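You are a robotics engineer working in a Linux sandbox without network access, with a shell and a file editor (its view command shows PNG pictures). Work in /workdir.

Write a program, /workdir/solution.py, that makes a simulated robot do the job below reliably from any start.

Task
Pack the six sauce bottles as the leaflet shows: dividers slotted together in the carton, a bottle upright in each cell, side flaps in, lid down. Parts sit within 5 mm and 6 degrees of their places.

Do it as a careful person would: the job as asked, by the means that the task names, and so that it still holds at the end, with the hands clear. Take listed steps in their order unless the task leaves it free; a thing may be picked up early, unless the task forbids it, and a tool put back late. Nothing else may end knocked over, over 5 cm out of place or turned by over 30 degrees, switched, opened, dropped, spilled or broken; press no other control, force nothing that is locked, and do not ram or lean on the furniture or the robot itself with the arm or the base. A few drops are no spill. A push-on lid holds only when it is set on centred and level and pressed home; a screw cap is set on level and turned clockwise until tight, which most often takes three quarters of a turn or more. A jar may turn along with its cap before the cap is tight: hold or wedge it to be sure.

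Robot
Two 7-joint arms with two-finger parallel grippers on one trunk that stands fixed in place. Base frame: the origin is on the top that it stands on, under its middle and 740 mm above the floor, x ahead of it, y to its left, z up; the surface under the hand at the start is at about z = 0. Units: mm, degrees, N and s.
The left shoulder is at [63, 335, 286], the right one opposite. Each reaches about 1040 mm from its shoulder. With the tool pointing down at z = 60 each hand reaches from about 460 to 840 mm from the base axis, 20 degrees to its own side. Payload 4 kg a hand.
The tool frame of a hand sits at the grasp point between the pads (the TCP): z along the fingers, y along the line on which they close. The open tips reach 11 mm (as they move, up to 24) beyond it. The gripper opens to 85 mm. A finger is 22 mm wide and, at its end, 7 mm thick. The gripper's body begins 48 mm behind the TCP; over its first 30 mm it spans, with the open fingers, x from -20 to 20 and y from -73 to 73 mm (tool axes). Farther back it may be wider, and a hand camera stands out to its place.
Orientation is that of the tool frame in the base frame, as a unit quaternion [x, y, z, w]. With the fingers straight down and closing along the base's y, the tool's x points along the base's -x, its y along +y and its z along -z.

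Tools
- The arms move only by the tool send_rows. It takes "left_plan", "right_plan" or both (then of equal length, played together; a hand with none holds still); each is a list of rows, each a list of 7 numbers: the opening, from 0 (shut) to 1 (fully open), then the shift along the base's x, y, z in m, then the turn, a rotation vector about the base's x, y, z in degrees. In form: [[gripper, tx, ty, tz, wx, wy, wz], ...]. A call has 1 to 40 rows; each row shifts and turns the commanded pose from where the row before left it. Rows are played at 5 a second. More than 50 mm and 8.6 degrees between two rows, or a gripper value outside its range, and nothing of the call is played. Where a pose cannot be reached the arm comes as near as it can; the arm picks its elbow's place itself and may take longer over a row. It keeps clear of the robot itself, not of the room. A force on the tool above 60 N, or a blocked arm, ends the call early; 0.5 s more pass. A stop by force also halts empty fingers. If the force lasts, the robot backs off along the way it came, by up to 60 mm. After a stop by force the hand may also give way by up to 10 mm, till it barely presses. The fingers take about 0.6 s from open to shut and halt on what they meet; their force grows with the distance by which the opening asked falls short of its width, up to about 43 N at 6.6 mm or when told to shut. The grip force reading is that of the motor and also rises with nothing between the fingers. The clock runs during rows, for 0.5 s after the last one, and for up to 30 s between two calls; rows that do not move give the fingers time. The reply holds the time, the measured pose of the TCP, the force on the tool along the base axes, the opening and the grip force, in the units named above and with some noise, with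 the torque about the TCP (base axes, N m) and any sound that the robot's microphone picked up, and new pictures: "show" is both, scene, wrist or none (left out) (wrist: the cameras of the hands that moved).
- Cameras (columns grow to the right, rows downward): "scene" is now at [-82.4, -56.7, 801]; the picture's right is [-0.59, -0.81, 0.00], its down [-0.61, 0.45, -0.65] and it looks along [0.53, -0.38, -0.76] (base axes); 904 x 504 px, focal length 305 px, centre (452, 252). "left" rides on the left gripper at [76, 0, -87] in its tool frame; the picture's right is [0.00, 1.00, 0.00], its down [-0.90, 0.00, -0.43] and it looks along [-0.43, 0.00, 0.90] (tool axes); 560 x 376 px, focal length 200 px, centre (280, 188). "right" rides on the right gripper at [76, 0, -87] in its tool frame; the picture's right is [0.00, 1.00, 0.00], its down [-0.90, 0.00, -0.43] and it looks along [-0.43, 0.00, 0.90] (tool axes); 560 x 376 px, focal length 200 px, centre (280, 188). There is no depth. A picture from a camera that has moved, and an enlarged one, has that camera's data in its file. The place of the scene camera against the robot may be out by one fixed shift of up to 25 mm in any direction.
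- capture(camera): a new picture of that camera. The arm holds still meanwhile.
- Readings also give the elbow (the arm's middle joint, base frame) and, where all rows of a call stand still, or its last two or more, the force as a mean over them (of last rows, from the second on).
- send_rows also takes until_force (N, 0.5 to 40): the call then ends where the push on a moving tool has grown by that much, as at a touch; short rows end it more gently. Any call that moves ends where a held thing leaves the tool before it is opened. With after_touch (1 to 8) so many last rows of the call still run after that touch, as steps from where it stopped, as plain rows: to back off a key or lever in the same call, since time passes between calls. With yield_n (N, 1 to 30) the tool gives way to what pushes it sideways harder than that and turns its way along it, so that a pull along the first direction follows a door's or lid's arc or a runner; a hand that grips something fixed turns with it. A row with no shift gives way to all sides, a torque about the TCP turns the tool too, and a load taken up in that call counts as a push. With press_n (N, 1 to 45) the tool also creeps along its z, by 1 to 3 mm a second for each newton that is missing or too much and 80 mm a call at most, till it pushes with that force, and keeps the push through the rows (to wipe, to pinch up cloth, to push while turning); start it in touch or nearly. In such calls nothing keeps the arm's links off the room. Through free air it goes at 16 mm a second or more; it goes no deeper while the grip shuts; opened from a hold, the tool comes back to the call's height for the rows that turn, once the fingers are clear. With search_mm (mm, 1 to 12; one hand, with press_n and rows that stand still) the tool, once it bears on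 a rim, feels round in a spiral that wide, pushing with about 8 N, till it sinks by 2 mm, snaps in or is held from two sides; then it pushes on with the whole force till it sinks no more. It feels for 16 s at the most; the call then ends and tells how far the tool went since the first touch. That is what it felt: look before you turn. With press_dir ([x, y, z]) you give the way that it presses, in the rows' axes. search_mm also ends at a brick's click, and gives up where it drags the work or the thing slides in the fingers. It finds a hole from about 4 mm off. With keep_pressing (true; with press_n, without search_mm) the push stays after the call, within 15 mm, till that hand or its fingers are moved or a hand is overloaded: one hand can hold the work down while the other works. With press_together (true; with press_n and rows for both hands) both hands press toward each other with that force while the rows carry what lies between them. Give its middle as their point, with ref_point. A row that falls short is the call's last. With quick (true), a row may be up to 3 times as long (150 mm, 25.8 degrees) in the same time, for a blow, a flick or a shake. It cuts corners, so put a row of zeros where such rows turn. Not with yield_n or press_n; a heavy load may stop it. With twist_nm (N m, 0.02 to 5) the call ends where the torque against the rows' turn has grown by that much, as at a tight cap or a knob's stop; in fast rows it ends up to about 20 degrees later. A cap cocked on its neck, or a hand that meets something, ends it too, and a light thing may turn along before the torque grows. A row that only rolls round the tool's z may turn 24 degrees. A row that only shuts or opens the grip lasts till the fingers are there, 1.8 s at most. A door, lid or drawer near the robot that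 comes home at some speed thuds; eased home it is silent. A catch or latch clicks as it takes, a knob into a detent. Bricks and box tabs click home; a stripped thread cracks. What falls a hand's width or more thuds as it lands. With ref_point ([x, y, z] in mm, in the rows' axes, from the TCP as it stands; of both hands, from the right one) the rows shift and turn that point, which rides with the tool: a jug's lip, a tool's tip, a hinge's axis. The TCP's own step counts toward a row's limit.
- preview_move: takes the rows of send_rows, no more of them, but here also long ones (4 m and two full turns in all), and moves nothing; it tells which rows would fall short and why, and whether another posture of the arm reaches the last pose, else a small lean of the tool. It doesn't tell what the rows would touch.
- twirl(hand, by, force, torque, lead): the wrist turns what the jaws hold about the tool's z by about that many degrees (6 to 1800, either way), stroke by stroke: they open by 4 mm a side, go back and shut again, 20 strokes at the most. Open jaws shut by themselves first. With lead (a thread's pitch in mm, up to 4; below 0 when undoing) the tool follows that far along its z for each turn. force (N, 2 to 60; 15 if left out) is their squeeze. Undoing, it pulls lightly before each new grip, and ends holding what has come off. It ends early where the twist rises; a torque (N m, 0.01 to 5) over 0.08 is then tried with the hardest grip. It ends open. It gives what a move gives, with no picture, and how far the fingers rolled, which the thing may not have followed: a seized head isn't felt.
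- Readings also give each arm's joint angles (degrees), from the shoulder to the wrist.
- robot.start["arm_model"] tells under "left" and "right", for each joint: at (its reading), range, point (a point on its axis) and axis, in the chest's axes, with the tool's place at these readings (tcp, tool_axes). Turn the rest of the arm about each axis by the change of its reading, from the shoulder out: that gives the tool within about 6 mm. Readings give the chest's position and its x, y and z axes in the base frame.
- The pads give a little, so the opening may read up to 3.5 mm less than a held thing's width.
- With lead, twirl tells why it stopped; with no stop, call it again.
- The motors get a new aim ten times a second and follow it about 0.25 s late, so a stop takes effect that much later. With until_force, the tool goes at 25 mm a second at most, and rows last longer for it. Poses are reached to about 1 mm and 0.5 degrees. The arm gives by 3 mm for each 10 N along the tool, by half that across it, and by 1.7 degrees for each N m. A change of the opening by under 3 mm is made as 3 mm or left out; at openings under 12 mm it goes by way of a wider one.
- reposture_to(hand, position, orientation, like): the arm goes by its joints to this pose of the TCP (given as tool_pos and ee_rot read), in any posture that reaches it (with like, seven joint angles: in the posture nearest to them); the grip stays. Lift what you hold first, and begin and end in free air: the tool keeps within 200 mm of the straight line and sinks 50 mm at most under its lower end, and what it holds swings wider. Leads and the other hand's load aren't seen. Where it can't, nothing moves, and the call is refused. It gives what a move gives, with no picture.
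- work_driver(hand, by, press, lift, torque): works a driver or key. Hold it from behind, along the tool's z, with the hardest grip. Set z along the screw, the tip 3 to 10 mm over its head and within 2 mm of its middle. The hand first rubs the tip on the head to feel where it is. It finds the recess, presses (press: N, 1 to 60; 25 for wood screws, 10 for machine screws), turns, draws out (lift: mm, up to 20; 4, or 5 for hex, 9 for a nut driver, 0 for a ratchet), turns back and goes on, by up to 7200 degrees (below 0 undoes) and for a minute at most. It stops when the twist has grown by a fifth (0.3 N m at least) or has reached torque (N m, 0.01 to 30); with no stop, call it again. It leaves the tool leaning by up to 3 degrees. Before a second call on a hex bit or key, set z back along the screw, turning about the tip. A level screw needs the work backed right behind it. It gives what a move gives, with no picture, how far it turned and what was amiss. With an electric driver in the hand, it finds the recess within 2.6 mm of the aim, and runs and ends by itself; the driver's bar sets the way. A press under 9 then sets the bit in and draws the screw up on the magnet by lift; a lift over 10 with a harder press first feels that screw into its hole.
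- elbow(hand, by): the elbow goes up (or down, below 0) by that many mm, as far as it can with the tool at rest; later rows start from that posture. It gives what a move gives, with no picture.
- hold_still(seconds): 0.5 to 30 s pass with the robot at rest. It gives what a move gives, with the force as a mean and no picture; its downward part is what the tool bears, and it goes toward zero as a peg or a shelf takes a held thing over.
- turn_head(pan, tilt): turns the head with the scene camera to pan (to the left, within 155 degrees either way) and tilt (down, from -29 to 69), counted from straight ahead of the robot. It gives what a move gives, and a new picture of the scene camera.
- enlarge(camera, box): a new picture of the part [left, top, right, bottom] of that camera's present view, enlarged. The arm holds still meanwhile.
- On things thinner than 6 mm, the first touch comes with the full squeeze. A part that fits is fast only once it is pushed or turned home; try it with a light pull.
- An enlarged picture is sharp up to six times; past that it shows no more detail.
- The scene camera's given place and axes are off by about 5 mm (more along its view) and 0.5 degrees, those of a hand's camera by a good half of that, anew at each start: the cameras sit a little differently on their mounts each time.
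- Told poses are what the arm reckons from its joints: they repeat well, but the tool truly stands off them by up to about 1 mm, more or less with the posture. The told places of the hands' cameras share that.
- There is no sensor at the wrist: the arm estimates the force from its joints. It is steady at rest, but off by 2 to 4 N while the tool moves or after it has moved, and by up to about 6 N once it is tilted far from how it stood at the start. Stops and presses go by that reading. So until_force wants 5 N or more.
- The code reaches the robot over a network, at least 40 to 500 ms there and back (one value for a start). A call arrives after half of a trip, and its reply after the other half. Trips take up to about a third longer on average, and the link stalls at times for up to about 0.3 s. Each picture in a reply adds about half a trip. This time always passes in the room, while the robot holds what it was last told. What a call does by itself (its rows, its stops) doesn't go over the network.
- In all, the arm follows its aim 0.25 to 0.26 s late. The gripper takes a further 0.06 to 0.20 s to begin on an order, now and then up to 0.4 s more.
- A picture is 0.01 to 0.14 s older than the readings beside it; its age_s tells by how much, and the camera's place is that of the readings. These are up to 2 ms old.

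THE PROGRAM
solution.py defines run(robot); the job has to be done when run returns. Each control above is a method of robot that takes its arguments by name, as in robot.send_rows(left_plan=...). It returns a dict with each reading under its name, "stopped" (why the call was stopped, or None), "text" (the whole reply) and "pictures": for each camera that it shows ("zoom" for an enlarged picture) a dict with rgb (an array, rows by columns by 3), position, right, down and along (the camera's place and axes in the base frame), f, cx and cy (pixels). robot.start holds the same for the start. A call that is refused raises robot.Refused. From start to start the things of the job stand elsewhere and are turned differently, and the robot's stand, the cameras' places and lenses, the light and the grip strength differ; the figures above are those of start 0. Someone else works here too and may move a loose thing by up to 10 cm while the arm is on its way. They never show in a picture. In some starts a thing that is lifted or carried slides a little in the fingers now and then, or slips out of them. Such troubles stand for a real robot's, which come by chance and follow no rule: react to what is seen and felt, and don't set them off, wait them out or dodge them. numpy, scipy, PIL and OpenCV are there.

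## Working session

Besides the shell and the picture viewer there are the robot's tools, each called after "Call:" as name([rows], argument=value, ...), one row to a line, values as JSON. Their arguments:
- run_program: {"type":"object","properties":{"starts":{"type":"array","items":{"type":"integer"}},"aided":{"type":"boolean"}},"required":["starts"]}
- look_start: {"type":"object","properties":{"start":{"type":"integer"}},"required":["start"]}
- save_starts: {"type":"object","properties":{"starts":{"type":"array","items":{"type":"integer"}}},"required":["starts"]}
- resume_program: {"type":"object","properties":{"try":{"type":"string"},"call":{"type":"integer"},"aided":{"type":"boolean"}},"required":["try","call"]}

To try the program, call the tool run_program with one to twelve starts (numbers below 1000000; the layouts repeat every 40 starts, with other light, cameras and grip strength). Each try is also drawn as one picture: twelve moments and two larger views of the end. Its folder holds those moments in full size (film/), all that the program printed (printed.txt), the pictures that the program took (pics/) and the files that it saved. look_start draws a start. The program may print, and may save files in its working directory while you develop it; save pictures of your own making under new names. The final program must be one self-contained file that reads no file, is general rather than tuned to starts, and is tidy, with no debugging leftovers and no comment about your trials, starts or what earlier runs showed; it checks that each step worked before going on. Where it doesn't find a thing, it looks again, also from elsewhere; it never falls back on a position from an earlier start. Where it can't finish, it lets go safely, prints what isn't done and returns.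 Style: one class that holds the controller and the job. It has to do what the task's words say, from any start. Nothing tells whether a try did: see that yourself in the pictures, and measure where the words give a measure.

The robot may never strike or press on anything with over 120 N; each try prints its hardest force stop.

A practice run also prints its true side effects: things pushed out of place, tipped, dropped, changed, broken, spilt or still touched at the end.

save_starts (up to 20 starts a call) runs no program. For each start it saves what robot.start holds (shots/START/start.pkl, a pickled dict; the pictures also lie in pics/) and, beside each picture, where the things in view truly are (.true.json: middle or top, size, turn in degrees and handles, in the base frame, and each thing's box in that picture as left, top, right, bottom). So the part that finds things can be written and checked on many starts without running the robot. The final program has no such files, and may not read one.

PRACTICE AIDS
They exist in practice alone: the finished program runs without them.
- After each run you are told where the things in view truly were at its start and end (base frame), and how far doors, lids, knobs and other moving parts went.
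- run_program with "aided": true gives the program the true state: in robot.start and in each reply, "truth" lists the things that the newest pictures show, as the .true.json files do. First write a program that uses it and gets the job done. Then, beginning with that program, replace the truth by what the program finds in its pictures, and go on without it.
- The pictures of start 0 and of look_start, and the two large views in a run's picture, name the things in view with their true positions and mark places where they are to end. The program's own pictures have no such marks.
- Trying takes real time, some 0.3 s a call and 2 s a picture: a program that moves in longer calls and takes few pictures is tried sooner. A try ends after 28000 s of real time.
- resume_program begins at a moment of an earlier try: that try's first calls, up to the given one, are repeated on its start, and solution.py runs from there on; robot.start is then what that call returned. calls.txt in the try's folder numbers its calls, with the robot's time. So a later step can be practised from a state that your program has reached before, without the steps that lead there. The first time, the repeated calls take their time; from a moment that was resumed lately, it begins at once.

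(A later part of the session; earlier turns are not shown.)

```bash
cd /workdir; sed -n 1,420p solution.py
```

```text
"""Packs six sauce bottles into a carton: dividers, bottles, side flaps, lid.

The right arm does the work and its hand camera does the seeing; the left arm is parked.
Lengths are in mm and angles in degrees. A pose is a 4 x 4 matrix in the base frame, a box is
(pose of its middle, half sizes), and a grasp is the tool's pose in the frame of a part's foot.
The carton's state is (x, y, yaw, lid, first flap, second flap), with the lid on its +y side.
The rest's state is (x, y, yaw, lengthwise offset of the next divider).
"""
import itertools
from types import SimpleNamespace

import cv2
import numpy as np
from scipy.spatial.transform import Rotation

UPPER_ARM, FOREARM, WRIST = 421.0, 314.0, 309.5
JAWS, TIP, PAD = 85.0, 24.0, 12.0  # full opening; finger tips and pad middles beyond the TCP
JOINT_LOW = np.array([-170, -100, 20, -150, 10, -200])  # all joints but the third, which is planned at 0
JOINT_HIGH = np.array([95, 120, 144, 150, 113, 200])
DOWN = np.diag([1.0, -1.0, -1.0, 1.0])
CRUISE = 250.0  # height that clears the open lid
CELLS = [(-58, 29), (58, 29), (0, 29), (-58, -29), (58, -29), (0, -29)]
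DIVIDERS = [SimpleNamespace(half=84.5, slot=45, seat=(0, 0, 3, 0), grips=(0, -52, 52)),
            SimpleNamespace(half=55.5, slot=0, seat=(-29, 0, 3, 90), grips=(-20, 20, -30, 30, -39, 39)),
            SimpleNamespace(half=55.5, slot=-45, seat=(29, 0, 3, 90), grips=(-20, 20, -30, 30, -39, 39))]
CAP = 93.0  # height of a cap's middle over the bottle's foot
CAP_WIDTH, BODY_WIDTH = 26.4, 47.0
CAP_TILTS = (0, -10, -20, -28, 10, 20, 28, -36, 36)
# Rings round a bottle by radius (negative: its far side) and height, and how red and how light they should look.
BANDS = [(-12, 101, 0.5, 0), (-14.5, 105, -0.5, 0), (12.5, 87, 0.5, 0), (14, 82, -0.5, 0), (21, 62, 0, -0.3),
         (23.5, 52, -0.5, -0.4), (23.5, 47.5, 1, 0), (23.5, 43, -0.5, 0.4), (23.5, 20, -0.4, 0.3), (23.5, 14, 0.4, 0)]
CARTON_SPREAD = (20, 20, 10, 10, 10, 10)
REST_SPREAD = (20, 20, 10, 2)
SWING = range(135, 54, -10)  # the lid's angles while its crease is worked
SLIDE = 29.0  # a held part may have slid this far down the fingers


class BottlePacker:
    def __init__(self, robot):
        self.robot = robot
        self.reading = robot.start
        self.shoulder, self.left_shoulder = (
            np.add(robot.start["chest position"], [*robot.start["arm_model"][hand]["point"][0][:2], 0])
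            for hand in ("right", "left"))
        self.opening = JAWS
        self.mount = np.zeros(6)
        self.carton = np.array([0.0, 0.0, 0.0, 112.0, 118.0, 118.0])
        self.rest = None
        self.bottles = []
        self.fallen = []
        self.stands = []
        self.seated = 0
        self.filled = []
        self.offsets = {}
        self.skews = {}
        self.worked = False
        self.load = None
        self.setbacks = 0

    # ------------------------------------------------------------------ shapes

    @staticmethod
    def frame(x=0, y=0, z=0, rz=0, ry=0, rx=0):
        (cz, cy, cx), (sz, sy, sx) = np.cos(np.radians([rz, ry, rx])), np.sin(np.radians([rz, ry, rx]))
        return np.array([[cz * cy, cz * sy * sx - sz * cx, cz * sy * cx + sz * sx, x],
                         [sz * cy, sz * sy * sx + cz * cx, sz * sy * cx - cz * sx, y],
                         [-sy, cy * sx, cy * cx, z],
                         [0, 0, 0, 1]])

    @staticmethod
    def apply(pose, points):
        return np.asarray(points) @ pose[:3, :3].T + pose[:3, 3]

    def above(self, pose, height):
        return self.frame(z=height) @ pose

    def standing(self, state):
        return self.frame(state[0], state[1], 0, state[2])

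    def pivoted(self, grasp, tilt):
        return grasp @ self.frame(z=PAD, ry=tilt) @ self.frame(z=-PAD)

    @staticmethod
    def tilt(grasp):
        return np.degrees(np.arctan2(grasp[0, 2], grasp[0, 0]))

    def cap_grasp(self, tilt):
        return self.pivoted(self.frame(z=109) @ DOWN, tilt)

    def lid_frame(self, state, angle):
        return self.standing(state) @ self.frame(0, 58, 115.5, rx=90 - angle)

    def carton_boxes(self, state):
        base = self.standing(state)
        boxes = [(base @ self.frame(z=1.5), (87, 58, 1.5))]
        boxes += [(base @ self.frame(y=58 * side, z=57), (88.5, 1.5, 57)) for side in (-1, 1)]
        boxes += [(base @ self.frame(x=87 * side, z=55.5), (1.5, 56.5, 55.5)) for side in (-1, 1)]
        boxes.append((self.lid_frame(state, state[3]) @ self.frame(0, 0.5, 58), (88.2, 1.5, 58.4)))
        for side, angle in zip((-1, 1), state[4:]):
            flap = base @ self.frame(87 * side, 0, 112.5, ry=side * (angle - 90))
            boxes.append((flap @ self.frame(z=22.5), (1.5, 54.2, 23)))
        return boxes

    def divider_stand(self, state, index):
        return self.standing(state) @ self.frame(state[3] * (index == self.seated), DIVIDERS[index].slot, 8)

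    def divider_boxes(self, foot, index):
        return [(foot @ self.frame(z=42), (DIVIDERS[index].half, 1.5, 42))]

    def rest_boxes(self, state):
        base = self.standing(state)
        boxes = [(base @ self.frame(z=4), (42, 70, 4))]
        boxes += [(base @ self.frame(x, y, 16), (8, length, 8)) for x in (-34, 34)
                  for y, length in ((-59, 11), (-22.5, 19.5), (22.5, 19.5), (59, 11))]
        for index in range(self.seated + bool(self.load), len(DIVIDERS)):
            boxes += self.divider_boxes(self.divider_stand(state, index), index)
        return boxes

    def bottle_boxes(self, foot):
        return [(foot @ self.frame(z=35), (22, 22, 35)), (foot @ self.frame(z=87), (12, 12, 17))]

    def loose_boxes(self, without=None):
        feet = [self.frame(*spot) for spot in self.bottles if spot is not without] + self.fallen
        return [box for foot in feet for box in self.bottle_boxes(foot)]

    @staticmethod
    def hand_spans(width):
        """Low and high corners, in the tool frame, of boxes round the fingers, palm, camera, wrist and links."""
        half = width / 2
        spans = [(-11, 11, half + 7, -14, 24), (-7.5, 7.5, half + 13, -17, 17), (-14, 14, half + 16, -38, -15),
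                 (-20, 20, half + 18, -85, -38), (-54, 97, 15, -130, -80), (-38, 38, 38, -130, -88),
                 (-42, 77, 46, -175, -130), (-42, 42, 42, -350, -175)]
        knuckle = 62 + half / 4
        spans += [(-12, 12, np.interp(z, (-92, -76, -62, -22), (42, knuckle, knuckle, half + 31)), z - 4, z + 4)
                  for z in range(-88, -23, 8)]
        spans = np.array(spans)
        return spans[:, [0, 2, 3]] * [1, -1, 1], spans[:, [1, 2, 4]]

    def cloud(self, boxes, spacing):
        clouds = []
        for pose, half in boxes:
            step = max(spacing, min(half) / 2)
            axes = [np.linspace(-size, size, int(2 * size / step) + 2) if size > 4 else [0.0] for size in half]
            clouds.append(self.apply(pose, np.stack(np.meshgrid(*axes), -1).reshape(-1, 3)))
        return np.concatenate(clouds)

    def obstacles(self, without=None, lowest=55):
        """Points of all that the hand has to keep off: carton, contents, loose bottles, mast and arm bases."""
        base = self.standing(self.carton)
        boxes = self.carton_boxes(self.carton) + self.loose_boxes(without)
        for index in range(self.seated):
            boxes += self.divider_boxes(base @ self.frame(*DIVIDERS[index].seat), index)
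        for cell in self.filled:
            boxes += self.bottle_boxes(base @ self.frame(*cell, 3))
        boxes += [(self.frame(z=105), (85, 32, 15)), (self.frame(z=115, ry=-14) @ self.frame(z=250), (32, 32, 250))]
        angle, height = np.mgrid[0:6.2:0.4, 10:700:25].reshape(2, -1)
        columns = [np.c_[x + 72 * np.cos(angle), y + 72 * np.sin(angle), height]
                   for x, y, _ in (self.shoulder, self.left_shoulder)]
        cloud = np.concatenate([self.cloud(boxes, 7), *columns])
        return cloud[cloud[:, 2] > lowest]

    def fenced(self):
        """All obstacles down to the table, and two walls that bound the sector in which the job's things stand."""
        things = np.array([self.carton[:2], self.tool()[:2, 3], *self.stands]) - self.shoulder[:2]
        azimuths = np.degrees(np.arctan2(things[:, 1], things[:, 0]))
        walls = [(self.frame(*self.shoulder[:2], 140, azimuth) @ self.frame(350, aside), (350, 1, 140))
                 for azimuth, aside in ((azimuths.min(), -130), (azimuths.max(), 130))]
        return np.concatenate([self.obstacles(lowest=0), self.cloud(walls, 25)])

    def surroundings(self):
        cloud = self.obstacles()
        return cloud[np.linalg.norm(cloud[:, :2] - self.carton[:2], axis=1) > 140]

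    # ------------------------------------------------------------------ seeing

    def look(self):
        """A white-balanced picture of the hand camera, its colour layers and what the hand hides in it."""
        shot = self.robot.capture(camera="right")["pictures"]["right"]
        rgb = cv2.GaussianBlur(shot["rgb"].astype(np.float32), (0, 0), 0.7) + 2
        tint = np.log(rgb / rgb[..., 1:2]).reshape(-1, 3)
        cast = np.abs(tint).max(1)
        rgb /= np.exp(np.median(tint[cast <= max(0.15, np.percentile(cast, 5))], axis=0))
        red, yellow = np.log(rgb[..., 0] / rgb[..., 1]), np.log(rgb[..., 1] / rgb[..., 2])
        pose = np.eye(4)
        pose[:3] = np.transpose([shot[key] for key in ("right", "down", "along", "position")])
        blind = [(self.tool() @ self.frame(*(low + high) / 2), (high - low) / 2 + 2)
                 for low, high in zip(*self.hand_spans(self.width())) if high[0] < 40]
        if self.load:
            foot = self.tool() @ np.linalg.inv(self.load.grasp)
            blind += [(foot @ middle, np.add(half, (14, 3, 10))) for middle, half in self.load.boxes]
        return SimpleNamespace(
            rgb=rgb, card=np.minimum.reduce([(yellow - 0.06) / 0.2, red / 0.12, (0.5 - red) / 0.1]).clip(0, 1),
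            yellow=rgb[..., 1] - rgb[..., 2], red=red - 0.8 * yellow.clip(0),
            pose=pose, blind=blind, focal=shot["f"], centre=np.array([shot["cx"], shot["cy"]]) - 0.5)

    def camera(self, view):
        return view.pose @ self.frame(*self.mount)

    def sample(self, view, layer, points):
        """The layer's values where a two-dimensional array of points shows; NaN outside the picture."""
        local = self.apply(np.linalg.inv(self.camera(view)), points)
        pixels = local[..., :2] / local[..., 2:].clip(1) * view.focal + view.centre
        return cv2.remap(layer, pixels.clip(-9, 9999).astype(np.float32), None, cv2.INTER_LINEAR,
                         borderValue=(np.nan,) * 3)

    @staticmethod
    def covered(eye, points, boxes):
        """Whether the rays from the eye through the points meet a box."""
        hit = np.zeros(points.shape[:-1], bool)
        for pose, half in boxes:
            origin, ray = (eye - pose[:3, 3]) @ pose[:3, :3], (points - eye) @ pose[:3, :3] + 1e-9
            middle, spread = -origin / ray, np.abs(half / ray)
            hit |= (middle + spread).min(-1) > (middle - spread).max(-1).clip(0)
        return hit

    def outline(self, eye, boxes):
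        """Points on the boxes' silhouettes: box number, place in the unit box, place in the room, outward normal."""
        edges = []
        for owner, (pose, half) in enumerate(boxes):
            origin = (eye - pose[:3, 3]) @ pose[:3, :3]
            for axis, first, second in itertools.product(range(3), (-1, 1), (-1, 1)):
                signs = np.roll([0, first, second], axis)
                if (signs * origin > half).sum() == 1:
                    count = int(half[axis] / 2) + 1
                    spots = signs + np.outer((np.arange(count) * 2 + 1) / count - 1, np.eye(3)[axis])
                    normal = np.cross(np.eye(3)[axis], signs * half - origin)
                    normal *= np.sign(normal @ (signs * half)) / np.linalg.norm(normal)
                    edges.append(([owner] * count, np.c_[spots, np.ones(count)], self.apply(pose, spots * half),
                                  [pose[:3, :3] @ normal] * count))
        return [np.concatenate(column) for column in zip(*edges)]

    def trace(self, view, boxes, others, reach):
        """Seeks the border of the card colour within so many pixels of the boxes' free outline."""
        camera = self.camera(view)
        eye = camera[:3, 3]
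        owners, spots, points, normals = self.outline(eye, boxes)
        pixel = ((points - eye) @ camera[:3, 2]).clip(1)[:, None] / view.focal
        outward = pixel * normals
        free = ~self.covered(eye, points + np.multiply.outer([0.3, 1.5, 3], outward), boxes + others).any(0)
        free &= ~self.covered(eye, points + np.multiply.outer([-4, 0, 4], outward), view.blind).any(0)
        steps = np.arange(-reach - 4, reach + 4.1, 0.5)
        lines = points[:, None] + steps[:, None] * outward[:, None]
        card, yellow = self.sample(view, view.card, lines), self.sample(view, view.yellow, lines)
        free &= np.isfinite(card[:, np.abs(steps) <= 4]).all(1)
        steps = steps[4:-4]
        gate = np.nan_to_num(card[:, 2:-6] - card[:, 8:]).clip(0)
        drop = np.nan_to_num(yellow[:, 3:-5] - yellow[:, 5:-3]).clip(0)
        peak = np.argmax(gate ** 2 * drop ** 0.5 * np.exp(-(steps / reach) ** 2 / 2), axis=1)
        weight = drop ** 4 * (np.abs(steps - steps[peak, None]) <= 1.5) + 1e-9
        found = free & (gate[np.arange(len(peak)), peak] > 0.35)
        return SimpleNamespace(owners=owners[found], spots=spots[found], expected=free.sum(),
                               planes=(normals @ camera[:3, :3] / pixel)[found],
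                               offset=(weight @ steps / weight.sum(1))[found])

    def fit(self, views, model, state, spread, others, reaches=(8, 4, 2, 2), calibrate=False):
        """Moves a model onto the card borders in the views. Gives its state and the share of its outline that fits.

        With calibrate, the camera's place on the hand is fitted as well.
        """
        size = len(state)
        start = np.r_[state, self.mount] if calibrate else np.array(state, float)
        spread = np.r_[spread, [3] * 3, [0.4] * 3] if calibrate else np.array(spread, float)

        def offsets(trial, traces):
            if calibrate:
                self.mount = trial[size:]
            poses = np.array([pose * [*half, 1] for pose, half in model(trial[:size])])
            return np.concatenate([
                np.einsum("ni,nij,nj->n", edge.planes, (np.linalg.inv(self.camera(view)) @ poses)[edge.owners, :3],
                          edge.spots) for view, edge in zip(views, traces)])

        values = start
        for reach in reaches:
            traces = [self.trace(view, model(values[:size]), others, reach) for view in views]
            slopes = np.transpose([offsets(values + step, traces) for step in np.eye(len(values)) * 0.01]) / 0.01
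            seen = np.concatenate([edge.offset for edge in traces])
            change = np.zeros(len(values))
            for scale in np.geomspace(reach, 0.5, 6):
                weighted = slopes.T / (1 + ((seen - slopes @ change) / scale) ** 2) / 2
                change = np.linalg.solve(weighted @ slopes + np.diag(spread ** -2),
                                         weighted @ seen - (values - start) / spread ** 2)
            values = values + change
            misses = np.abs(seen - offsets(values, traces))
        return values[:size], (misses < 1.2).sum() / (sum(edge.expected for edge in traces) + 10)

    def search(self, views, model, shape, spread, others):
        """Finds a card model anywhere in reach: votes of the card colour give guesses, their fits decide."""
        step = 10
        floor = np.mgrid[-450:900:step, -900:1000:step, :1].T[0] + [*self.shoulder[:2], 0]
        core = [(pose, np.maximum(np.subtract(half, 6), 1)) for pose, half in model([0, 0, 0, *shape])]
        inside = self.cloud(core, 30)
        cards = []
        for view in views:
            pixels = np.indices(view.card.shape[::-1]).T
            rays = np.dstack([pixels - view.centre, np.full(view.card.shape, view.focal)])
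            hidden = self.covered(view.pose[:3, 3], self.apply(view.pose, rays), view.blind + others)
            cards.append(np.where(hidden, np.float32("nan"), view.card))
        layers = []
        for height in range(0, int(inside[:, 2].max()) + step, step):
            votes = np.ma.masked_invalid([self.sample(view, card, floor + [0, 0, height])
                                          for view, card in zip(views, cards)])
            layers.append((votes.mean(0) + votes.min(0)).filled(0.5) / 2)
        guesses = []
        for yaw in range(0, 360, 10):
            cells = np.rint(self.apply(self.frame(rz=yaw), inside) / step).astype(int)
            score = sum(np.roll(layers[z], (-y, -x), (0, 1)) for x, y, z in cells) / len(cells)
            peaks = score == cv2.dilate(score, np.ones((5, 5)))
            peaks &= (score > 0.27) & (np.linalg.norm(floor - [*self.shoulder[:2], 0], axis=-1) < 760)
            guesses += [(value, [*spot[:2], yaw, *shape]) for value, spot in zip(score[peaks], floor[peaks])]
        fits = [self.fit(views, model, guess, spread, others, (8, 4, 2)) for _, guess in sorted(guesses)[-24:]]
        return max(fits, key=lambda fit: fit[1], default=(None, 0))

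    def patches(self, view):
        """For each whole red patch of a view: the eye, the ray to its middle and its solid angle."""
        camera = self.camera(view)
        mask = cv2.morphologyEx((view.red > 0.3).astype(np.uint8), cv2.MORPH_OPEN, np.ones((3, 3)))
        count, labels = cv2.connectedComponents(mask)
        for label in range(1, count):
            pixels = np.argwhere(labels == label)[:, ::-1]
            rays = np.c_[(pixels - view.centre) / view.focal, np.ones(len(pixels))]
            lengths = np.linalg.norm(rays, axis=1)
            ray = camera[:3, :3] @ (lengths ** -4 @ rays)
            ray /= np.linalg.norm(ray)
            if ray[2] < -0.3 and pixels.min() > 0 and (pixels.max(0) + 1 < labels.shape[::-1]).all():
                yield np.r_[camera[:3, 3], ray, (lengths ** -3).sum() / view.focal ** 2]

    @staticmethod
    def as_caps(patches, height):
        """Where red patches would be as bottle caps at a height, and their sizes as a share of a cap's."""
        eyes, rays, angles = np.split(np.reshape(patches, (-1, 7)).T, [3, 6])
        distances = (height - eyes[2]) / rays[2]
        return (eyes + distances * rays).T, angles[0] * distances ** 2 / 550 / (np.hypot(*rays[:2]) - rays[2])

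    def find_caps(self, views):
        """Gives the places in the room at which views from different sides agree on a cap, with those views."""
        seen = [(patch, view) for view in views for patch in self.patches(view)]
        while seen:
            patches = np.array([patch for patch, _ in seen])
            rays = patches[:, 3:6]
            groups = []
            for height in CAP + np.arange(-75, 60, 3):
                places, sizes = self.as_caps(patches, height)
                votes = (1 - ((places - places[:, None]) ** 2).sum(-1) / 100).clip(0) * (abs(sizes - 1) < 0.7)
                crossing = ((votes > 0) & (rays @ rays.T < 0.98)).any(1) * votes.diagonal()
                scores = (votes.sum(1) + 0.5 * (height == CAP)) * crossing
                members = votes[scores.argmax()] > 0
                groups.append((scores.max(), places[members], members))
            score, places, members = max(groups, key=lambda group: group[0])
            if not score:
                return
            yield np.median(places, axis=0), [view for _, view in itertools.compress(seen, members)]
            seen = list(itertools.compress(seen, ~members))

    def likeness(self, view, feet):
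        """How much a view shows of a bottle's cap, dark shoulder and label at each of the poses: up to about 2."""
        eyes = np.linalg.inv(feet) @ self.camera(view)[:, 3]
        angle = np.arctan2(eyes[:, 1:2], eyes[:, :1]) + np.tile(np.linspace(-1, 1, 13), len(BANDS))
        radius, height, red, light = np.repeat(BANDS, 13, axis=0).T
        skin = np.stack(np.broadcast_arrays(radius * np.cos(angle), radius * np.sin(angle), height, 1), -1)
        skin = skin @ np.swapaxes(feet[:, :3], 1, 2)
        red = self.sample(view, view.red.clip(0, 0.7), skin) @ red / 13
        light = np.log(self.sample(view, view.rgb[..., 2], skin)) @ light / 13
        return np.nan_to_num(red + 0.7 * np.tanh(light / 0.7))

    def bottle_under(self, caps, views):
        """The likeliest foot pose of a bottle with its cap near one of the places, and its likeness in two views."""
        def likest(poses):
            likeness = np.sort([self.likeness(view, poses) for view in views], axis=0)
            ends = poses[:, 2] @ [[0, 0], [0, 0], [0, CAP], [1, 1]]
            afloat = (ends.max(1) < 55) * np.abs(ends - BODY_WIDTH / 2).sum(1)
            scores = likeness.mean(0) - afloat / 80
            choice = scores.argmax()
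            return SimpleNamespace(score=scores[choice], foot=poses[choice], likeness=likeness[-2:, choice].mean())

        turns = [self.frame(0, 0, 0, heading, lean) for heading in range(0, 360, 8) for lean in range(0, 150, 9)]
        turns = turns @ self.frame(z=-CAP)
        fits = sorted((likest(self.frame(*cap) @ turns) for cap in caps), key=lambda fit: fit.score)[-10:]
        for step in (3, 3, 2, 2, 1, 1):
            moves = [self.frame(x, y, z + 60, 0, 1.5 * ry, 1.5 * rx)
                     for x, y, z, ry, rx in itertools.product((-step, 0, step), repeat=5)] @ self.frame(z=-60)
            fits = [likest(fit.foot @ moves) for fit in fits]
        fit = max(fits, key=lambda fit: fit.score)
        return fit.foot, fit.likeness

    def bottle_near(self, cap, views):
        """Like bottle_under, but also tries the reddest places round the cap, save those of upright bottles."""
        grid = np.mgrid[-99:100:9, -99:100:9, 14:170:9].reshape(3, 23, -1).T + [*cap[:2], 0]
        red = sum(np.nan_to_num(self.sample(view, view.red.clip(0, 0.7), grid)) for view in views)
        packed = [self.apply(self.standing(self.carton), [*cell, 0])[:2] for cell in self.filled]
        for spot in self.bottles + packed:
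            red[np.linalg.norm(grid - [*spot, CAP + 6], axis=-1) < 17] = 0
        return self.bottle_under([cap, *grid.reshape(-1, 3)[np.argsort(red, axis=None)[-160:]]], views)

    def find_bottles(self, views):
        """Sorts the bottles that the views show into packed, standing and fallen ones."""
        standing, fallen = [], []
        for cap, witnesses in self.find_caps(views):
            local = (cap[:2] - self.carton[:2]) @ self.standing(self.carton)[:2, :2]
            inside = (np.abs(local) < (100, 70)).all()
            cells = [cell for cell in CELLS if np.linalg.norm(local - cell) < 9 and -8 < cap[2] - CAP < 16]
            if not inside and abs(cap[2] - CAP) < 10:
                standing.append(cap[:2])
            elif (np.abs(local) < (140, 110)).all() or cap[2] < CAP:
                foot, likeness = self.bottle_under([cap], witnesses)
                if cells and (foot[2, 2] > 0.9 or likeness < 1.3):
                    self.filled += set(cells) - set(self.filled)
                elif likeness > 0.7:
                    fallen.append((likeness, foot))
        self.bottles = standing[:self.bottles_due()]
        fallen.sort(key=lambda item: -item[0])
        self.fallen = [foot for _, foot in fallen[:self.bottles_due() - len(self.bottles)]]
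        self.stands = max(self.stands, list(self.bottles), key=len)

    def free_cells(self):
        return [cell for cell in CELLS if cell not in self.filled]

    def bottles_due(self):
        return len(self.free_cells()) - (bool(self.load) and self.seated == len(DIVIDERS))

    def confirm(self, support, needed, thing):
```

View /workdir/dev/contents_057.png

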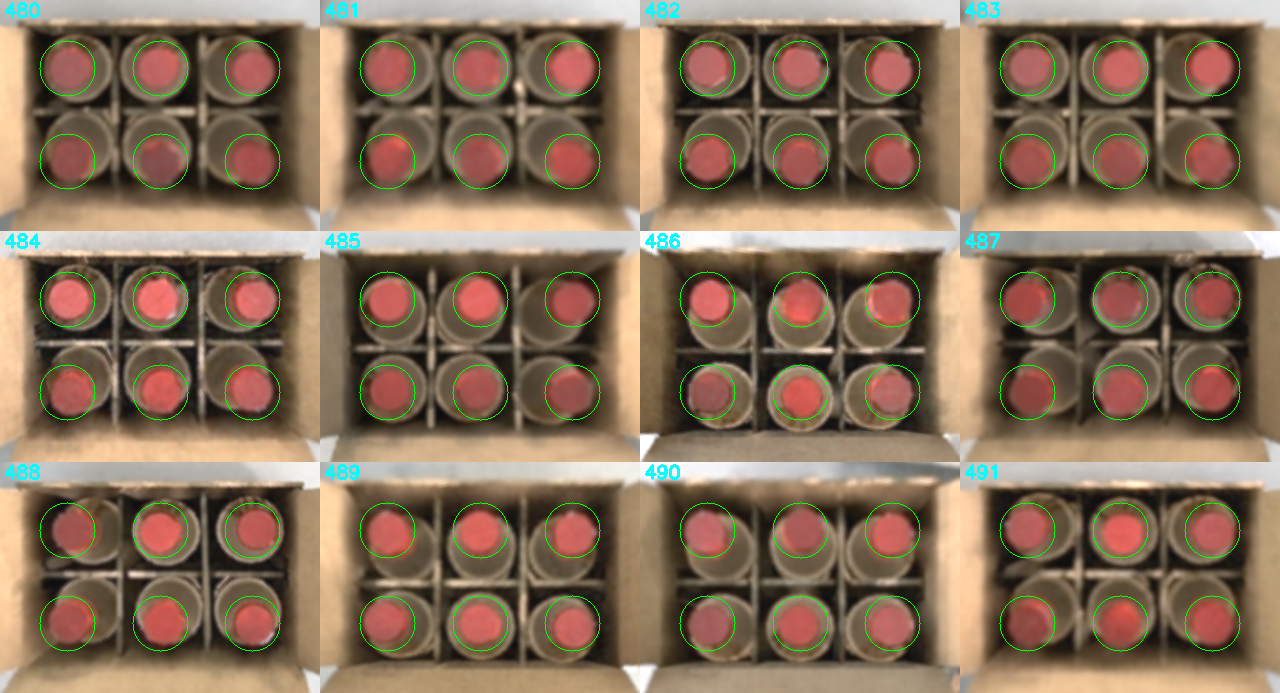

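```bash
cd /workdir; sed -n 420,850p solution.py
```

```text
    def confirm(self, support, needed, thing):
        """Each setback has been followed by a new survey, so it takes less to confirm what that found."""
        if support < max(needed - 0.1 * self.setbacks, 0.35):
            raise RuntimeError(f"{thing} is not where it was")

    def see_carton(self):
        view = self.look()
        others = self.rest_boxes(self.rest) + self.loose_boxes()
        state, support = self.fit([view], self.carton_boxes, self.carton, CARTON_SPREAD, others, (12, 6, 3, 2))
        self.confirm(support, 0.62, "the carton")
        self.carton = state
        return view

    def see_shove(self, seat):
        """Looks how a divider has moved the carton. Gives its foot's lengthwise error and the carton's turn."""
        before = self.standing(self.carton) @ seat
        self.see_carton()
        shove = np.linalg.inv(before) @ self.standing(self.carton) @ seat
        play = (abs(shove[0, 3]) > 1.5) + DIVIDERS[self.seated].half * (1 - shove[0, 0])
        return shove[0, 3] + np.copysign(play, shove[0, 3]), np.degrees(shove[1, 0])

    def see_hinges(self, views):
        """Fits the carton anew, trying the whole range of each of its hinges."""
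        others = self.rest_boxes(self.rest) + self.loose_boxes()
        for hinge in (3, 4, 5):
            trials = [np.r_[self.carton[:hinge], angle, self.carton[hinge + 1:]]
                      for angle in (self.carton[hinge], 30, 60, 90, 115, 140, 165)]
            fits = [self.fit(views, self.carton_boxes, trial, CARTON_SPREAD, others, (10, 4, 2)) for trial in trials]
            state, support = max(fits, key=lambda fit: fit[1])
            self.carton = state if support > fits[0][1] + 0.02 else fits[0][0]

    def see_rest(self, views):
        others = self.carton_boxes(self.carton) + self.loose_boxes()
        state, _ = self.fit(views, self.rest_boxes, self.rest, REST_SPREAD, others)
        self.confirm(self.fit(views[-1:], self.rest_boxes, state, REST_SPREAD, others, (2,))[1], 0.5, "the rest")
        self.rest = state

    def see_cap(self, spot, needed=True):
        """The place of the cap near the spot; the spot itself where the cap is hidden in part."""
        for place, size in zip(*self.as_caps(list(self.patches(self.look())), CAP)):
            if np.linalg.norm(place[:2] - spot) < 15 and abs(size - 1) < 0.7:
                return place[:2] if 0.85 < size < 1.35 else spot
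        if needed:
            raise RuntimeError("a bottle is not where it should be")
        return spot

    def see_slip(self, view):
        """Corrects the grasp where the held bottle has slid or swung in the fingers. Tells whether it has swung."""
        grasp = self.load.grasp
        if self.tilt(grasp) > 15:  # the bottle's shoulder hides its label
            return False
        trials = [grasp] + [self.frame(z=slide) @ self.pivoted(grasp, swing) for slide in range(-6, 13)
                            for swing in range(-20, round(15 - self.tilt(grasp)))]
        likeness = self.likeness(view, self.tool() @ np.linalg.inv(trials))
        if likeness.max() > max(likeness[0] + 0.3, 1.05):
            self.load.grasp = trials[likeness.argmax()]
        return abs(self.tilt(self.load.grasp) - self.tilt(grasp)) > 4.5

    def skew(self, views, index):
        """By how much the light top edge of a seated divider is turned from its place."""
        trials = list(itertools.product(range(-32, 33), range(-2, 3)))
        tops = [self.frame(*DIVIDERS[index].seat) @ self.frame(0, shift, 84, turn) for turn, shift in trials]
        tops = np.swapaxes((self.standing(self.carton) @ tops)[:, :3], 1, 2)
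        lines = [[(x, y, 0, 1) for x in range(-52, 53, 2) if abs(x) > 8] @ tops for y in (-3.5, 0, 3.5)]
        contrast = 0
        for view in views:
            left, edge, right = (np.log(self.sample(view, view.rgb[..., 1], line)) for line in lines)
            contrast += np.nansum((edge - np.maximum(left, right)).clip(-0.1, 0.4), axis=1)
        return trials[contrast.argmax()][0]

    def offset(self, views, cell):
        """How far the far rim of its cap shows a packed bottle to stand off the middle of its cell."""
        shifts = np.mgrid[-8:8.1:0.5, -8:8.1:0.5, :1].T.reshape(-1, 1, 3)
        top = self.standing(self.carton) @ self.frame(*cell, 106)
        contrast = 0
        for view in views:
            eye = np.linalg.inv(top) @ self.camera(view)[:, 3]
            angle = np.arctan2(-eye[1], -eye[0]) + np.linspace(-1.6, 1.6, 25)
            rim = np.c_[np.cos(angle), np.sin(angle), np.zeros(25)]
            inner, outer = (self.sample(view, view.rgb, self.apply(top, shifts + size * rim)) for size in (11, 14))
            contrast += np.nansum((inner - outer) @ (1, -1.8, 0.8), axis=1)
        return shifts[contrast.argmax(), 0, :2]

    def see_contents(self):
        views = self.circle(self.carton[:2])
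        self.see_carton()
        self.see_hinges(views)
        self.skews = {index: self.skew(views, index) for index in (1, 2)}
        self.offsets = {cell: self.offset(views, cell) for cell in self.filled}

    def narrowed(self):
        """The middle cells into which a short divider is turned too far."""
        return [(0, 29 if skew * DIVIDERS[index].seat[0] > 0 else -29)
                for index, skew in self.skews.items() if abs(skew) > 3 + 0.4 * self.setbacks]

    def astray(self):
        """The cells whose bottles are not known to stand well between straight dividers."""
        return [cell for cell in CELLS if cell in self.narrowed()
                or np.linalg.norm(self.offsets.get(cell, np.inf)) > min(3.6 + 0.3 * self.setbacks, 5)]

    def circle(self, spot, headings=(-110, 0, 110)):
        """Views of a spot from above, with the camera turned to each of the headings."""
        radial = np.degrees(np.arctan2(*(spot - self.shoulder[:2])[::-1]))
        views = []
        for heading in headings:
            poses = [self.frame(*spot, 114, radial + heading + turn) @ DOWN @ self.frame(ry=tilt)
                     @ self.frame(-34, 0, -170 - self.hanging())
                     for turn, tilt in itertools.product((0, 20, -20, 40, -40, 90, -90, 180), (0, 10, -10, 20, -20))]
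            self.travel(max(poses, key=lambda pose: min(self.slack([pose]), 1)))
            views.append(self.look())
        return views

    def survey(self):
        """Finds the carton, the rest and the bottles; while one is missing, it looks from further places."""
        views, self.skews = [], {}
        for azimuths, turn, out in ((range(80, -60, -27), 90, 380), (range(-100, 80, 35), 0, 340),
                                    (range(70, -70, -27), -90, 460)):
            for azimuth in azimuths:
                self.travel(self.station(azimuth, turn, out), opening=0 if self.load else JAWS)
                views.append(self.look())
            state, support = self.search(views, self.carton_boxes, self.carton[3:], CARTON_SPREAD, [])
            if support > 0.3:
                views += self.circle(state[:2])
                state, support = self.fit(views, self.carton_boxes, state, CARTON_SPREAD, [], (12, 8, 4, 2, 2), True)
            missing = "the carton" if support < 0.6 else None
            if missing:
                self.mount = np.zeros(6)
                continue
            self.carton = state
            self.find_bottles(views)
            if self.seated + bool(self.load) < len(DIVIDERS):
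                others = self.carton_boxes(self.carton) + self.loose_boxes()
                state, support = self.search(views, self.rest_boxes, [0], REST_SPREAD, others)
                missing = "the next divider" if support < 0.5 else None
                if missing:
                    continue
                self.rest = state
            self.see_hinges(views[-3:])
            if self.seated == len(DIVIDERS) and not self.fallen and len(self.bottles) < self.bottles_due():
                foot, likeness = self.bottle_near([*self.carton[:2], 120], views[-3:])
                self.fallen = [foot] if likeness > 1.25 and foot[2, 2] < 0.97 else []
            if len(self.bottles + self.fallen) == self.bottles_due():
                break
        if missing:
            raise RuntimeError(f"{missing} is nowhere to be seen")

    # ------------------------------------------------------------------ planning

    def posture(self, poses):
        """Joint angles for tool poses, with the elbow straight above the line from shoulder to wrist."""
        wrist = poses[..., :3, 3] - WRIST * poses[..., :3, 2] - self.shoulder
        azimuth = np.arctan2(wrist[..., 1], wrist[..., 0])
        bend = ((wrist ** 2).sum(-1) - UPPER_ARM ** 2 - FOREARM ** 2) / (2 * UPPER_ARM * FOREARM)
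        elbow = np.arccos(np.clip(bend, -1, 1))
        lean = (np.arctan2(np.hypot(wrist[..., 0], wrist[..., 1]), wrist[..., 2])
                - np.arctan2(FOREARM * np.sin(elbow), UPPER_ARM + FOREARM * np.cos(elbow)))
        forearm = Rotation.from_euler("ZY", np.stack([azimuth, lean + elbow], -1)).as_matrix()
        local = np.swapaxes(forearm, -1, -2) @ poses[..., :3, :3]
        roll = np.arctan2(-local[..., 1, 2], local[..., 0, 2])
        pitch = np.arccos(np.clip(local[..., 2, 2], -1, 1))
        spin = np.arctan2(local[..., 2, 1], local[..., 2, 0])
        return np.degrees(np.stack([azimuth, lean, elbow, roll, pitch, spin], -1))

    def slack(self, poses):
        """The least angle that a joint has to spare along the poses."""
        joints = self.posture(np.array(poses))
        joints[:, -1] = np.unwrap(joints[:, -1], period=360)
        return np.minimum(joints - JOINT_LOW, JOINT_HIGH - joints).min()

    def room(self, poses, width, cloud):
        """The least gap from the hand to the cloud and the table along the poses; the finger tips may come nearer."""
        low, high = self.hand_spans(width)
        least = 30.0
        for pose in poses:
            local = (cloud - pose[:3, 3]) @ pose[:3, :3]
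            local = local[(np.abs(local[:, :2]) < (126, 100)).all(1) & (local[:, 2] < 54)]
            gaps = np.maximum(low.T[:, None] - local.T[..., None], local.T[..., None] - high.T[:, None]).max(0)
            gaps = np.vstack([gaps, pose[2, 3] + np.minimum(low * pose[2, :3], high * pose[2, :3]).sum(1)])
            gaps[:, :2] += 5
            least = gaps.min(initial=least)
        return least

    def merit(self, poses, width, cloud):
        """Rates a path by its room and slack: about 8 where both are ample, below 0 where the hand would touch."""
        slack = self.slack(poses)
        if slack < 0:
            return slack - 100
        room = self.room(poses, width, cloud)
        spin = abs(self.posture(poses[0])[-1])
        return min(slack * 3, room, 8) + min(slack, room, 30) / 30 - spin / 200 - max(spin - 165, 0) / 10

    def best(self, feet, grasp, width, cloud, aside=(0, 0)):
        """The merit and number of the foot pose from which a part is best raised, or onto which it is lowered."""
        steps = [self.frame(), self.frame(z=28)] + [self.frame(*aside, z) for z in (35, 60, 85, 110, 140, 235)]
        merits = [self.merit([step @ foot @ grasp for step in steps], width, cloud) for foot in feet]
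        return max(merits), int(np.argmax(merits))

    def aside(self, spot):
        """The sideways step that takes the way down to a spot out from under the lid."""
        edge = self.lid_frame(self.carton, self.carton[3]) @ self.frame(z=116)
        along = np.clip((spot - edge[:2, 3]) @ edge[:2, 0], -88, 88)
        away = spot - self.apply(edge, [along, 0, 0])[:2]
        gaps = [np.linalg.norm(spot - other) - 54 for other in self.bottles if other is not spot]
        return away / np.linalg.norm(away) * np.clip(min([95 - np.linalg.norm(away), *gaps]), 0, 50)

    def plan_divider_seat(self, index, grasp, cloud):
        seats = [self.frame(*DIVIDERS[index].seat) @ self.frame(rz=flip) for flip in (0, 180)]
        merit, choice = self.best(self.standing(self.carton) @ seats, grasp, 13, cloud)
        return SimpleNamespace(merit=merit, seat=seats[choice])

    def plan_divider(self, index):
        """The roomiest way to hold a divider, as deep between the fingers as the room allows."""
        cloud = self.obstacles()
        stand = self.divider_stand(self.rest, index)
        aside = self.aside(stand[:2, 3])
        turns = [self.frame(), self.frame(rz=180)]

        def rated(tilt, offset, depth=0):
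            grasp = self.pivoted(self.frame(offset, 0, 84.5 - depth) @ DOWN, tilt)
            pick, choice = self.best(stand @ turns, grasp, 20, cloud, aside)
            place = self.plan_divider_seat(index, grasp, cloud).merit
            return SimpleNamespace(rank=pick + place - abs(tilt) / 8 - abs(offset) / 12,
                                   merit=min(pick, place), turn=turns[choice], grasp=grasp, aside=aside)

        hold = max(itertools.product(range(-32, 33, 8), DIVIDERS[index].grips), key=lambda hold: rated(*hold).rank)
        return max((rated(*hold, depth) for depth in (9, 6, 3, 0)), key=lambda plan: min(plan.merit, 6 if index else 3))

    def plan_cell(self, grasp, cloud):
        plans = []
        for cell in self.free_cells():
            seats = [self.frame(*cell, 3, heading) for heading in range(0, 360, 15)]
            merit, choice = self.best(self.standing(self.carton) @ seats, grasp, 34, cloud)
            plans.append(SimpleNamespace(merit=merit, seat=seats[choice], cell=cell))
            if merit > 5:
                break
        return max(plans, key=lambda plan: plan.merit)

    def plan_bottle(self, spot):
        cloud = self.obstacles(without=spot)
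        aside = self.aside(spot)
        turns = [self.frame(rz=heading) for heading in range(0, 360, 15)]
        plans = []
        for tilt in CAP_TILTS:
            grasp = self.cap_grasp(tilt)
            merit, choice = self.best(self.frame(*spot) @ turns, grasp, 46, cloud, aside)
            if merit > -5:
                merit = min(merit, self.plan_cell(grasp, cloud).merit)
            plans.append(SimpleNamespace(merit=merit - abs(tilt) / 20, turn=turns[choice], grasp=grasp,
                                         aside=aside, spot=spot))
            if merit > 5:
                break
        return max(plans, key=lambda plan: plan.merit)

    def plan_stand(self, grasp, width, cloud):
        """Where to stand a held bottle among the places where bottles stood; failing that, where to lay it."""
        spots = [(first + second) / 2 for first, second in itertools.combinations_with_replacement(self.stands, 2)]
        gaps = np.array([np.linalg.norm(cloud[:, :2] - spot, axis=1).min() for spot in spots])
        plans = []
        for attitude, cost in ((self.frame(), 0), (self.frame(z=24, ry=90 * np.sign(grasp[0, 2] or 1)), 9)):
            for index in np.argsort(-gaps)[:6]:
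                feet = [self.frame(*spots[index], 0, heading) @ attitude @ self.frame(z=-50 * bool(cost))
                        for heading in range(0, 360, 20)]
                merit, choice = self.best(feet, grasp, width + 14, cloud)
                merit = min(merit, gaps[index] - (60 if cost else 30))
                plans.append(SimpleNamespace(merit=merit - cost, foot=feet[choice]))
                if merit > 7:
                    return max(plans, key=lambda plan: plan.merit)
        return max(plans, key=lambda plan: plan.merit)

    def plan_rescue(self, foot):
        """The best way to a grip on a fallen bottle, by its body or by its cap."""
        cloud = self.fenced()
        aside = self.aside(self.apply(foot, [0, 0, 50])[:2]) * (foot[2, 3] < 55)
        grips = [(40, BODY_WIDTH, tilt) for tilt in (-90, -75, -60, -45, 45, 60, 75, 90)]
        grips += [(CAP, CAP_WIDTH, tilt) for tilt in range(-90, 1, 15)]
        plans = []
        for height, width, tilt in grips:
            grasp = self.pivoted(self.frame(z=height + PAD) @ DOWN, tilt) @ self.frame(z=-2)
            place = self.plan_stand(grasp, width, cloud).merit
            for heading in range(0, 360, 10):
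                turned = foot @ self.frame(rz=heading)
                way = [self.frame(*aside, 10) @ turned @ grasp @ self.frame(z=-60), turned @ grasp @ self.frame(z=-45),
                       turned @ grasp]
                path = [*way, turned @ grasp @ self.frame(z=-20), self.above(way[0], 70), self.above(way[0], 140)]
                merit = self.merit(path, width + 14, cloud) if way[0][2, 2] < -0.55 else -100
                plans.append(SimpleNamespace(rank=2 * merit + place - abs(tilt) / 15 + width / 10 + 3 * -way[0][2, 2],
                                             merit=merit, foot=turned, way=way, width=width))
        return max(plans, key=lambda plan: plan.rank)

    def roomier_shift(self):
        """A small shift of the carton that frees the parts which stand too near its lid or flaps, if any do."""
        home = self.carton
        corners = [self.apply(self.standing(self.rest), [x, y, 0])[:2] for x in (-30, 0, 30) for y in (-45, 45)]
        spots = np.array([*self.bottles, *corners])
        rated = []
        for length, heading in [(0, 0), *itertools.product((20, 36), range(0, 360, 30))]:
            shift = length * self.frame(rz=heading)[:2, 0]
            self.carton = home + [*shift, 0, 0, 0, 0]
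            outside = np.abs((spots - self.carton[:2]) @ self.standing(home)[:2, :2]) - (88.5, 59.5)
            if not length or np.linalg.norm(outside.clip(0), axis=1).min() > 40:
                plans = [self.plan_divider(2), *map(self.plan_bottle, self.bottles)]
                rated.append((sum(np.clip(plan.merit, -30, 4) for plan in plans) - length / 30, shift))
                if not length and min(plan.merit for plan in plans) > 2:
                    break
        self.carton = home
        return max(rated, key=lambda item: item[0])[1]

    # ------------------------------------------------------------------ moving

    def tool(self):
        pose = self.frame(*self.reading["right_tool_pos"])
        pose[:3, :3] = Rotation.from_quat(self.reading["right_ee_rot"]).as_matrix()
        return pose

    def width(self):
        return self.reading["right_width"]

    def hanging(self):
        return self.load.grasp[2, 3] if self.load else TIP

    def play(self, *poses, start=None, opening=None, speed=220, rest=0, **options):
        """Takes the tool through the poses in straight lines and tells whether it got there."""
        if opening is not None:
            self.opening = opening
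        rows = []
        for here, there in itertools.pairwise([self.tool() if start is None else start, *poses]):
            shift = there[:3, 3] - here[:3, 3]
            turn = Rotation.from_matrix(there[:3, :3] @ here[:3, :3].T).as_rotvec(degrees=True)
            count = int(max(np.linalg.norm(shift) * 5 / speed, np.linalg.norm(turn) / 8.5)) + 1
            rows += [[self.opening / JAWS, *(shift / count / 1000).tolist(), *(turn / count).tolist()]] * count
        rows += [[self.opening / JAWS] + [0.0] * 6] * rest
        for first in range(0, len(rows), 40):
            self.reading = self.robot.send_rows(right_plan=rows[first:first + 40], **options)
            if self.load and self.width() < self.load.width / 2:
                self.load = None
                raise RuntimeError("a part slipped out of the fingers")
            if self.reading["stopped"] or "out of reach" in self.reading["text"]:
                return False
        return True

    def move(self, *poses, **options):
        if not self.play(*poses, **options):
            raise RuntimeError(self.reading["stopped"] or "a pose is out of the arm's reach")

    def feel(self, *poses, beyond=0, force=8, speed=25):
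        """Goes slowly through the poses until a touch. Gives the height that is left above the last."""
        self.play(*poses[:-1], self.above(poses[-1], -beyond), speed=speed, until_force=force)
        return self.tool()[2, 3] - poses[-1][2, 3]

    def reposture(self, pose):
        """Goes to the pose by the joints, which also brings a wandered elbow back."""
        try:
            self.reading = self.robot.reposture_to(
                hand="right", position=pose[:3, 3].tolist(),
                orientation=Rotation.from_matrix(pose[:3, :3]).as_quat().tolist(),
                like=np.insert(self.posture(pose), 2, 0).clip(-170, 170).tolist())
        except self.robot.Refused:
            return False
        return not self.reading["stopped"]

    def sweep(self, goal):
        """Goes straight to the goal but round the shoulder, turning the tool the way that its last joint allows."""
        ends = np.array([self.tool(), goal])
        joints = self.posture(ends)
        joints[0, -1] += 360 * round((self.reading["right_joint angles"][-1] - joints[0, -1]) / 360)
        wrists = ends[:, :3, 3] - WRIST * ends[:, :3, 2] - self.shoulder
        radii = np.hypot(*wrists.T[:2])
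        arc, yaw = np.diff([joints[:, 0], joints[:, 0] + joints[:, -1]]).ravel()
        tilt = Rotation.from_matrix((ends[0].T @ self.frame(rz=-yaw) @ ends[1])[:3, :3]).as_rotvec()
        count = max(np.linalg.norm(wrists[1] - wrists[0]) / 36, abs(arc) / 6, abs(yaw) / 8)
        path = []
        for share in np.linspace(0, 1, int(count) + 2)[1:]:
            blend = np.array([1 - share, share])
            out = max(np.sinc(arc / 180) / (blend * np.sinc(blend * arc / 180) / radii).sum(), min(*radii, 270))
            wrist = self.shoulder + self.apply(self.frame(rz=blend @ joints[:, 0]), [out, 0, blend @ wrists[:, 2]])
            pose = self.frame(rz=share * yaw) @ ends[0]
            pose[:3, :3] = pose[:3, :3] @ Rotation.from_rotvec(share * tilt).as_matrix()
            pose[:3, 3] = wrist + WRIST * pose[:3, 2]
            path.append(pose)
        return self.play(*path)

    def raised(self, pose):
        """The pose lifted till the hand and its load clear the lid, or as far as the arm can lift it."""
        for rise in np.arange(CRUISE + max(self.hanging(), 55) - pose[2, 3], 0, -5):
            if self.slack([self.above(pose, rise)]) > 0:
                return self.above(pose, rise)
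        return pose

    def rise(self):
        self.play(self.raised(self.tool()), rest=2)

    def travel(self, goal, opening=None):
        """Rises and crosses over to the pose raised above the goal, arriving with the elbow up."""
        goal = self.raised(goal)
        if self.raised(self.tool())[2, 3] > self.tool()[2, 3] + 5:
            self.rise()
        ways = (self.sweep, self.reposture) if self.load else (self.reposture, self.sweep)
        if not any(way(goal) for way in ways):
            raise RuntimeError("the arm finds no way to its next place")
        sag = self.shoulder[2] + UPPER_ARM * np.cos(np.radians(self.posture(goal)[1])) - self.reading["right_elbow"][2]
        if sag > 100:
            self.reading = self.robot.elbow(hand="right", by=float(min(sag, 300)))
        self.move(goal, opening=opening, rest=2)

    def station(self, azimuth, turn=0, out=380):
        return self.frame(*self.shoulder[:2], 500, azimuth) @ self.frame(out, rz=turn) @ DOWN

    def park_left(self):
        lift = np.clip(350 - self.reading["left_tool_pos"][2], 0, 400)
        self.robot.send_rows(left_plan=[[1.0, 0.0, 0.0, float(lift) / 10000, 0.0, 0.0, 0.0]] * 10)
        pose = self.frame(*self.left_shoulder[:2], 500, 55) @ self.frame(380) @ DOWN
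        self.reading = self.robot.reposture_to(
            hand="left", position=pose[:3, 3].tolist(),
            orientation=Rotation.from_matrix(pose[:3, :3]).as_quat().tolist(),
            like=np.insert(self.posture(self.station(-55)), 2, 0).tolist())

    # ------------------------------------------------------------------ handling parts

    def way_down(self, pick, aside):
        return [self.frame(*aside, 35) @ pick, self.above(pick, 28), pick]

    def grip(self, foot, way, boxes, width):
        """Follows the way to a part, grips it and checks the grip; failing that, goes back."""
        self.move(*way[:2], speed=60)
        arrived = self.feel(way[2]) <= 4
        opening = self.opening
        if arrived:
            self.move(opening=0, rest=4)
        if not 0.6 * width < self.width() < width + 2:
            self.move(opening=opening, rest=3)
            self.move(way[1], way[0], speed=60)
```

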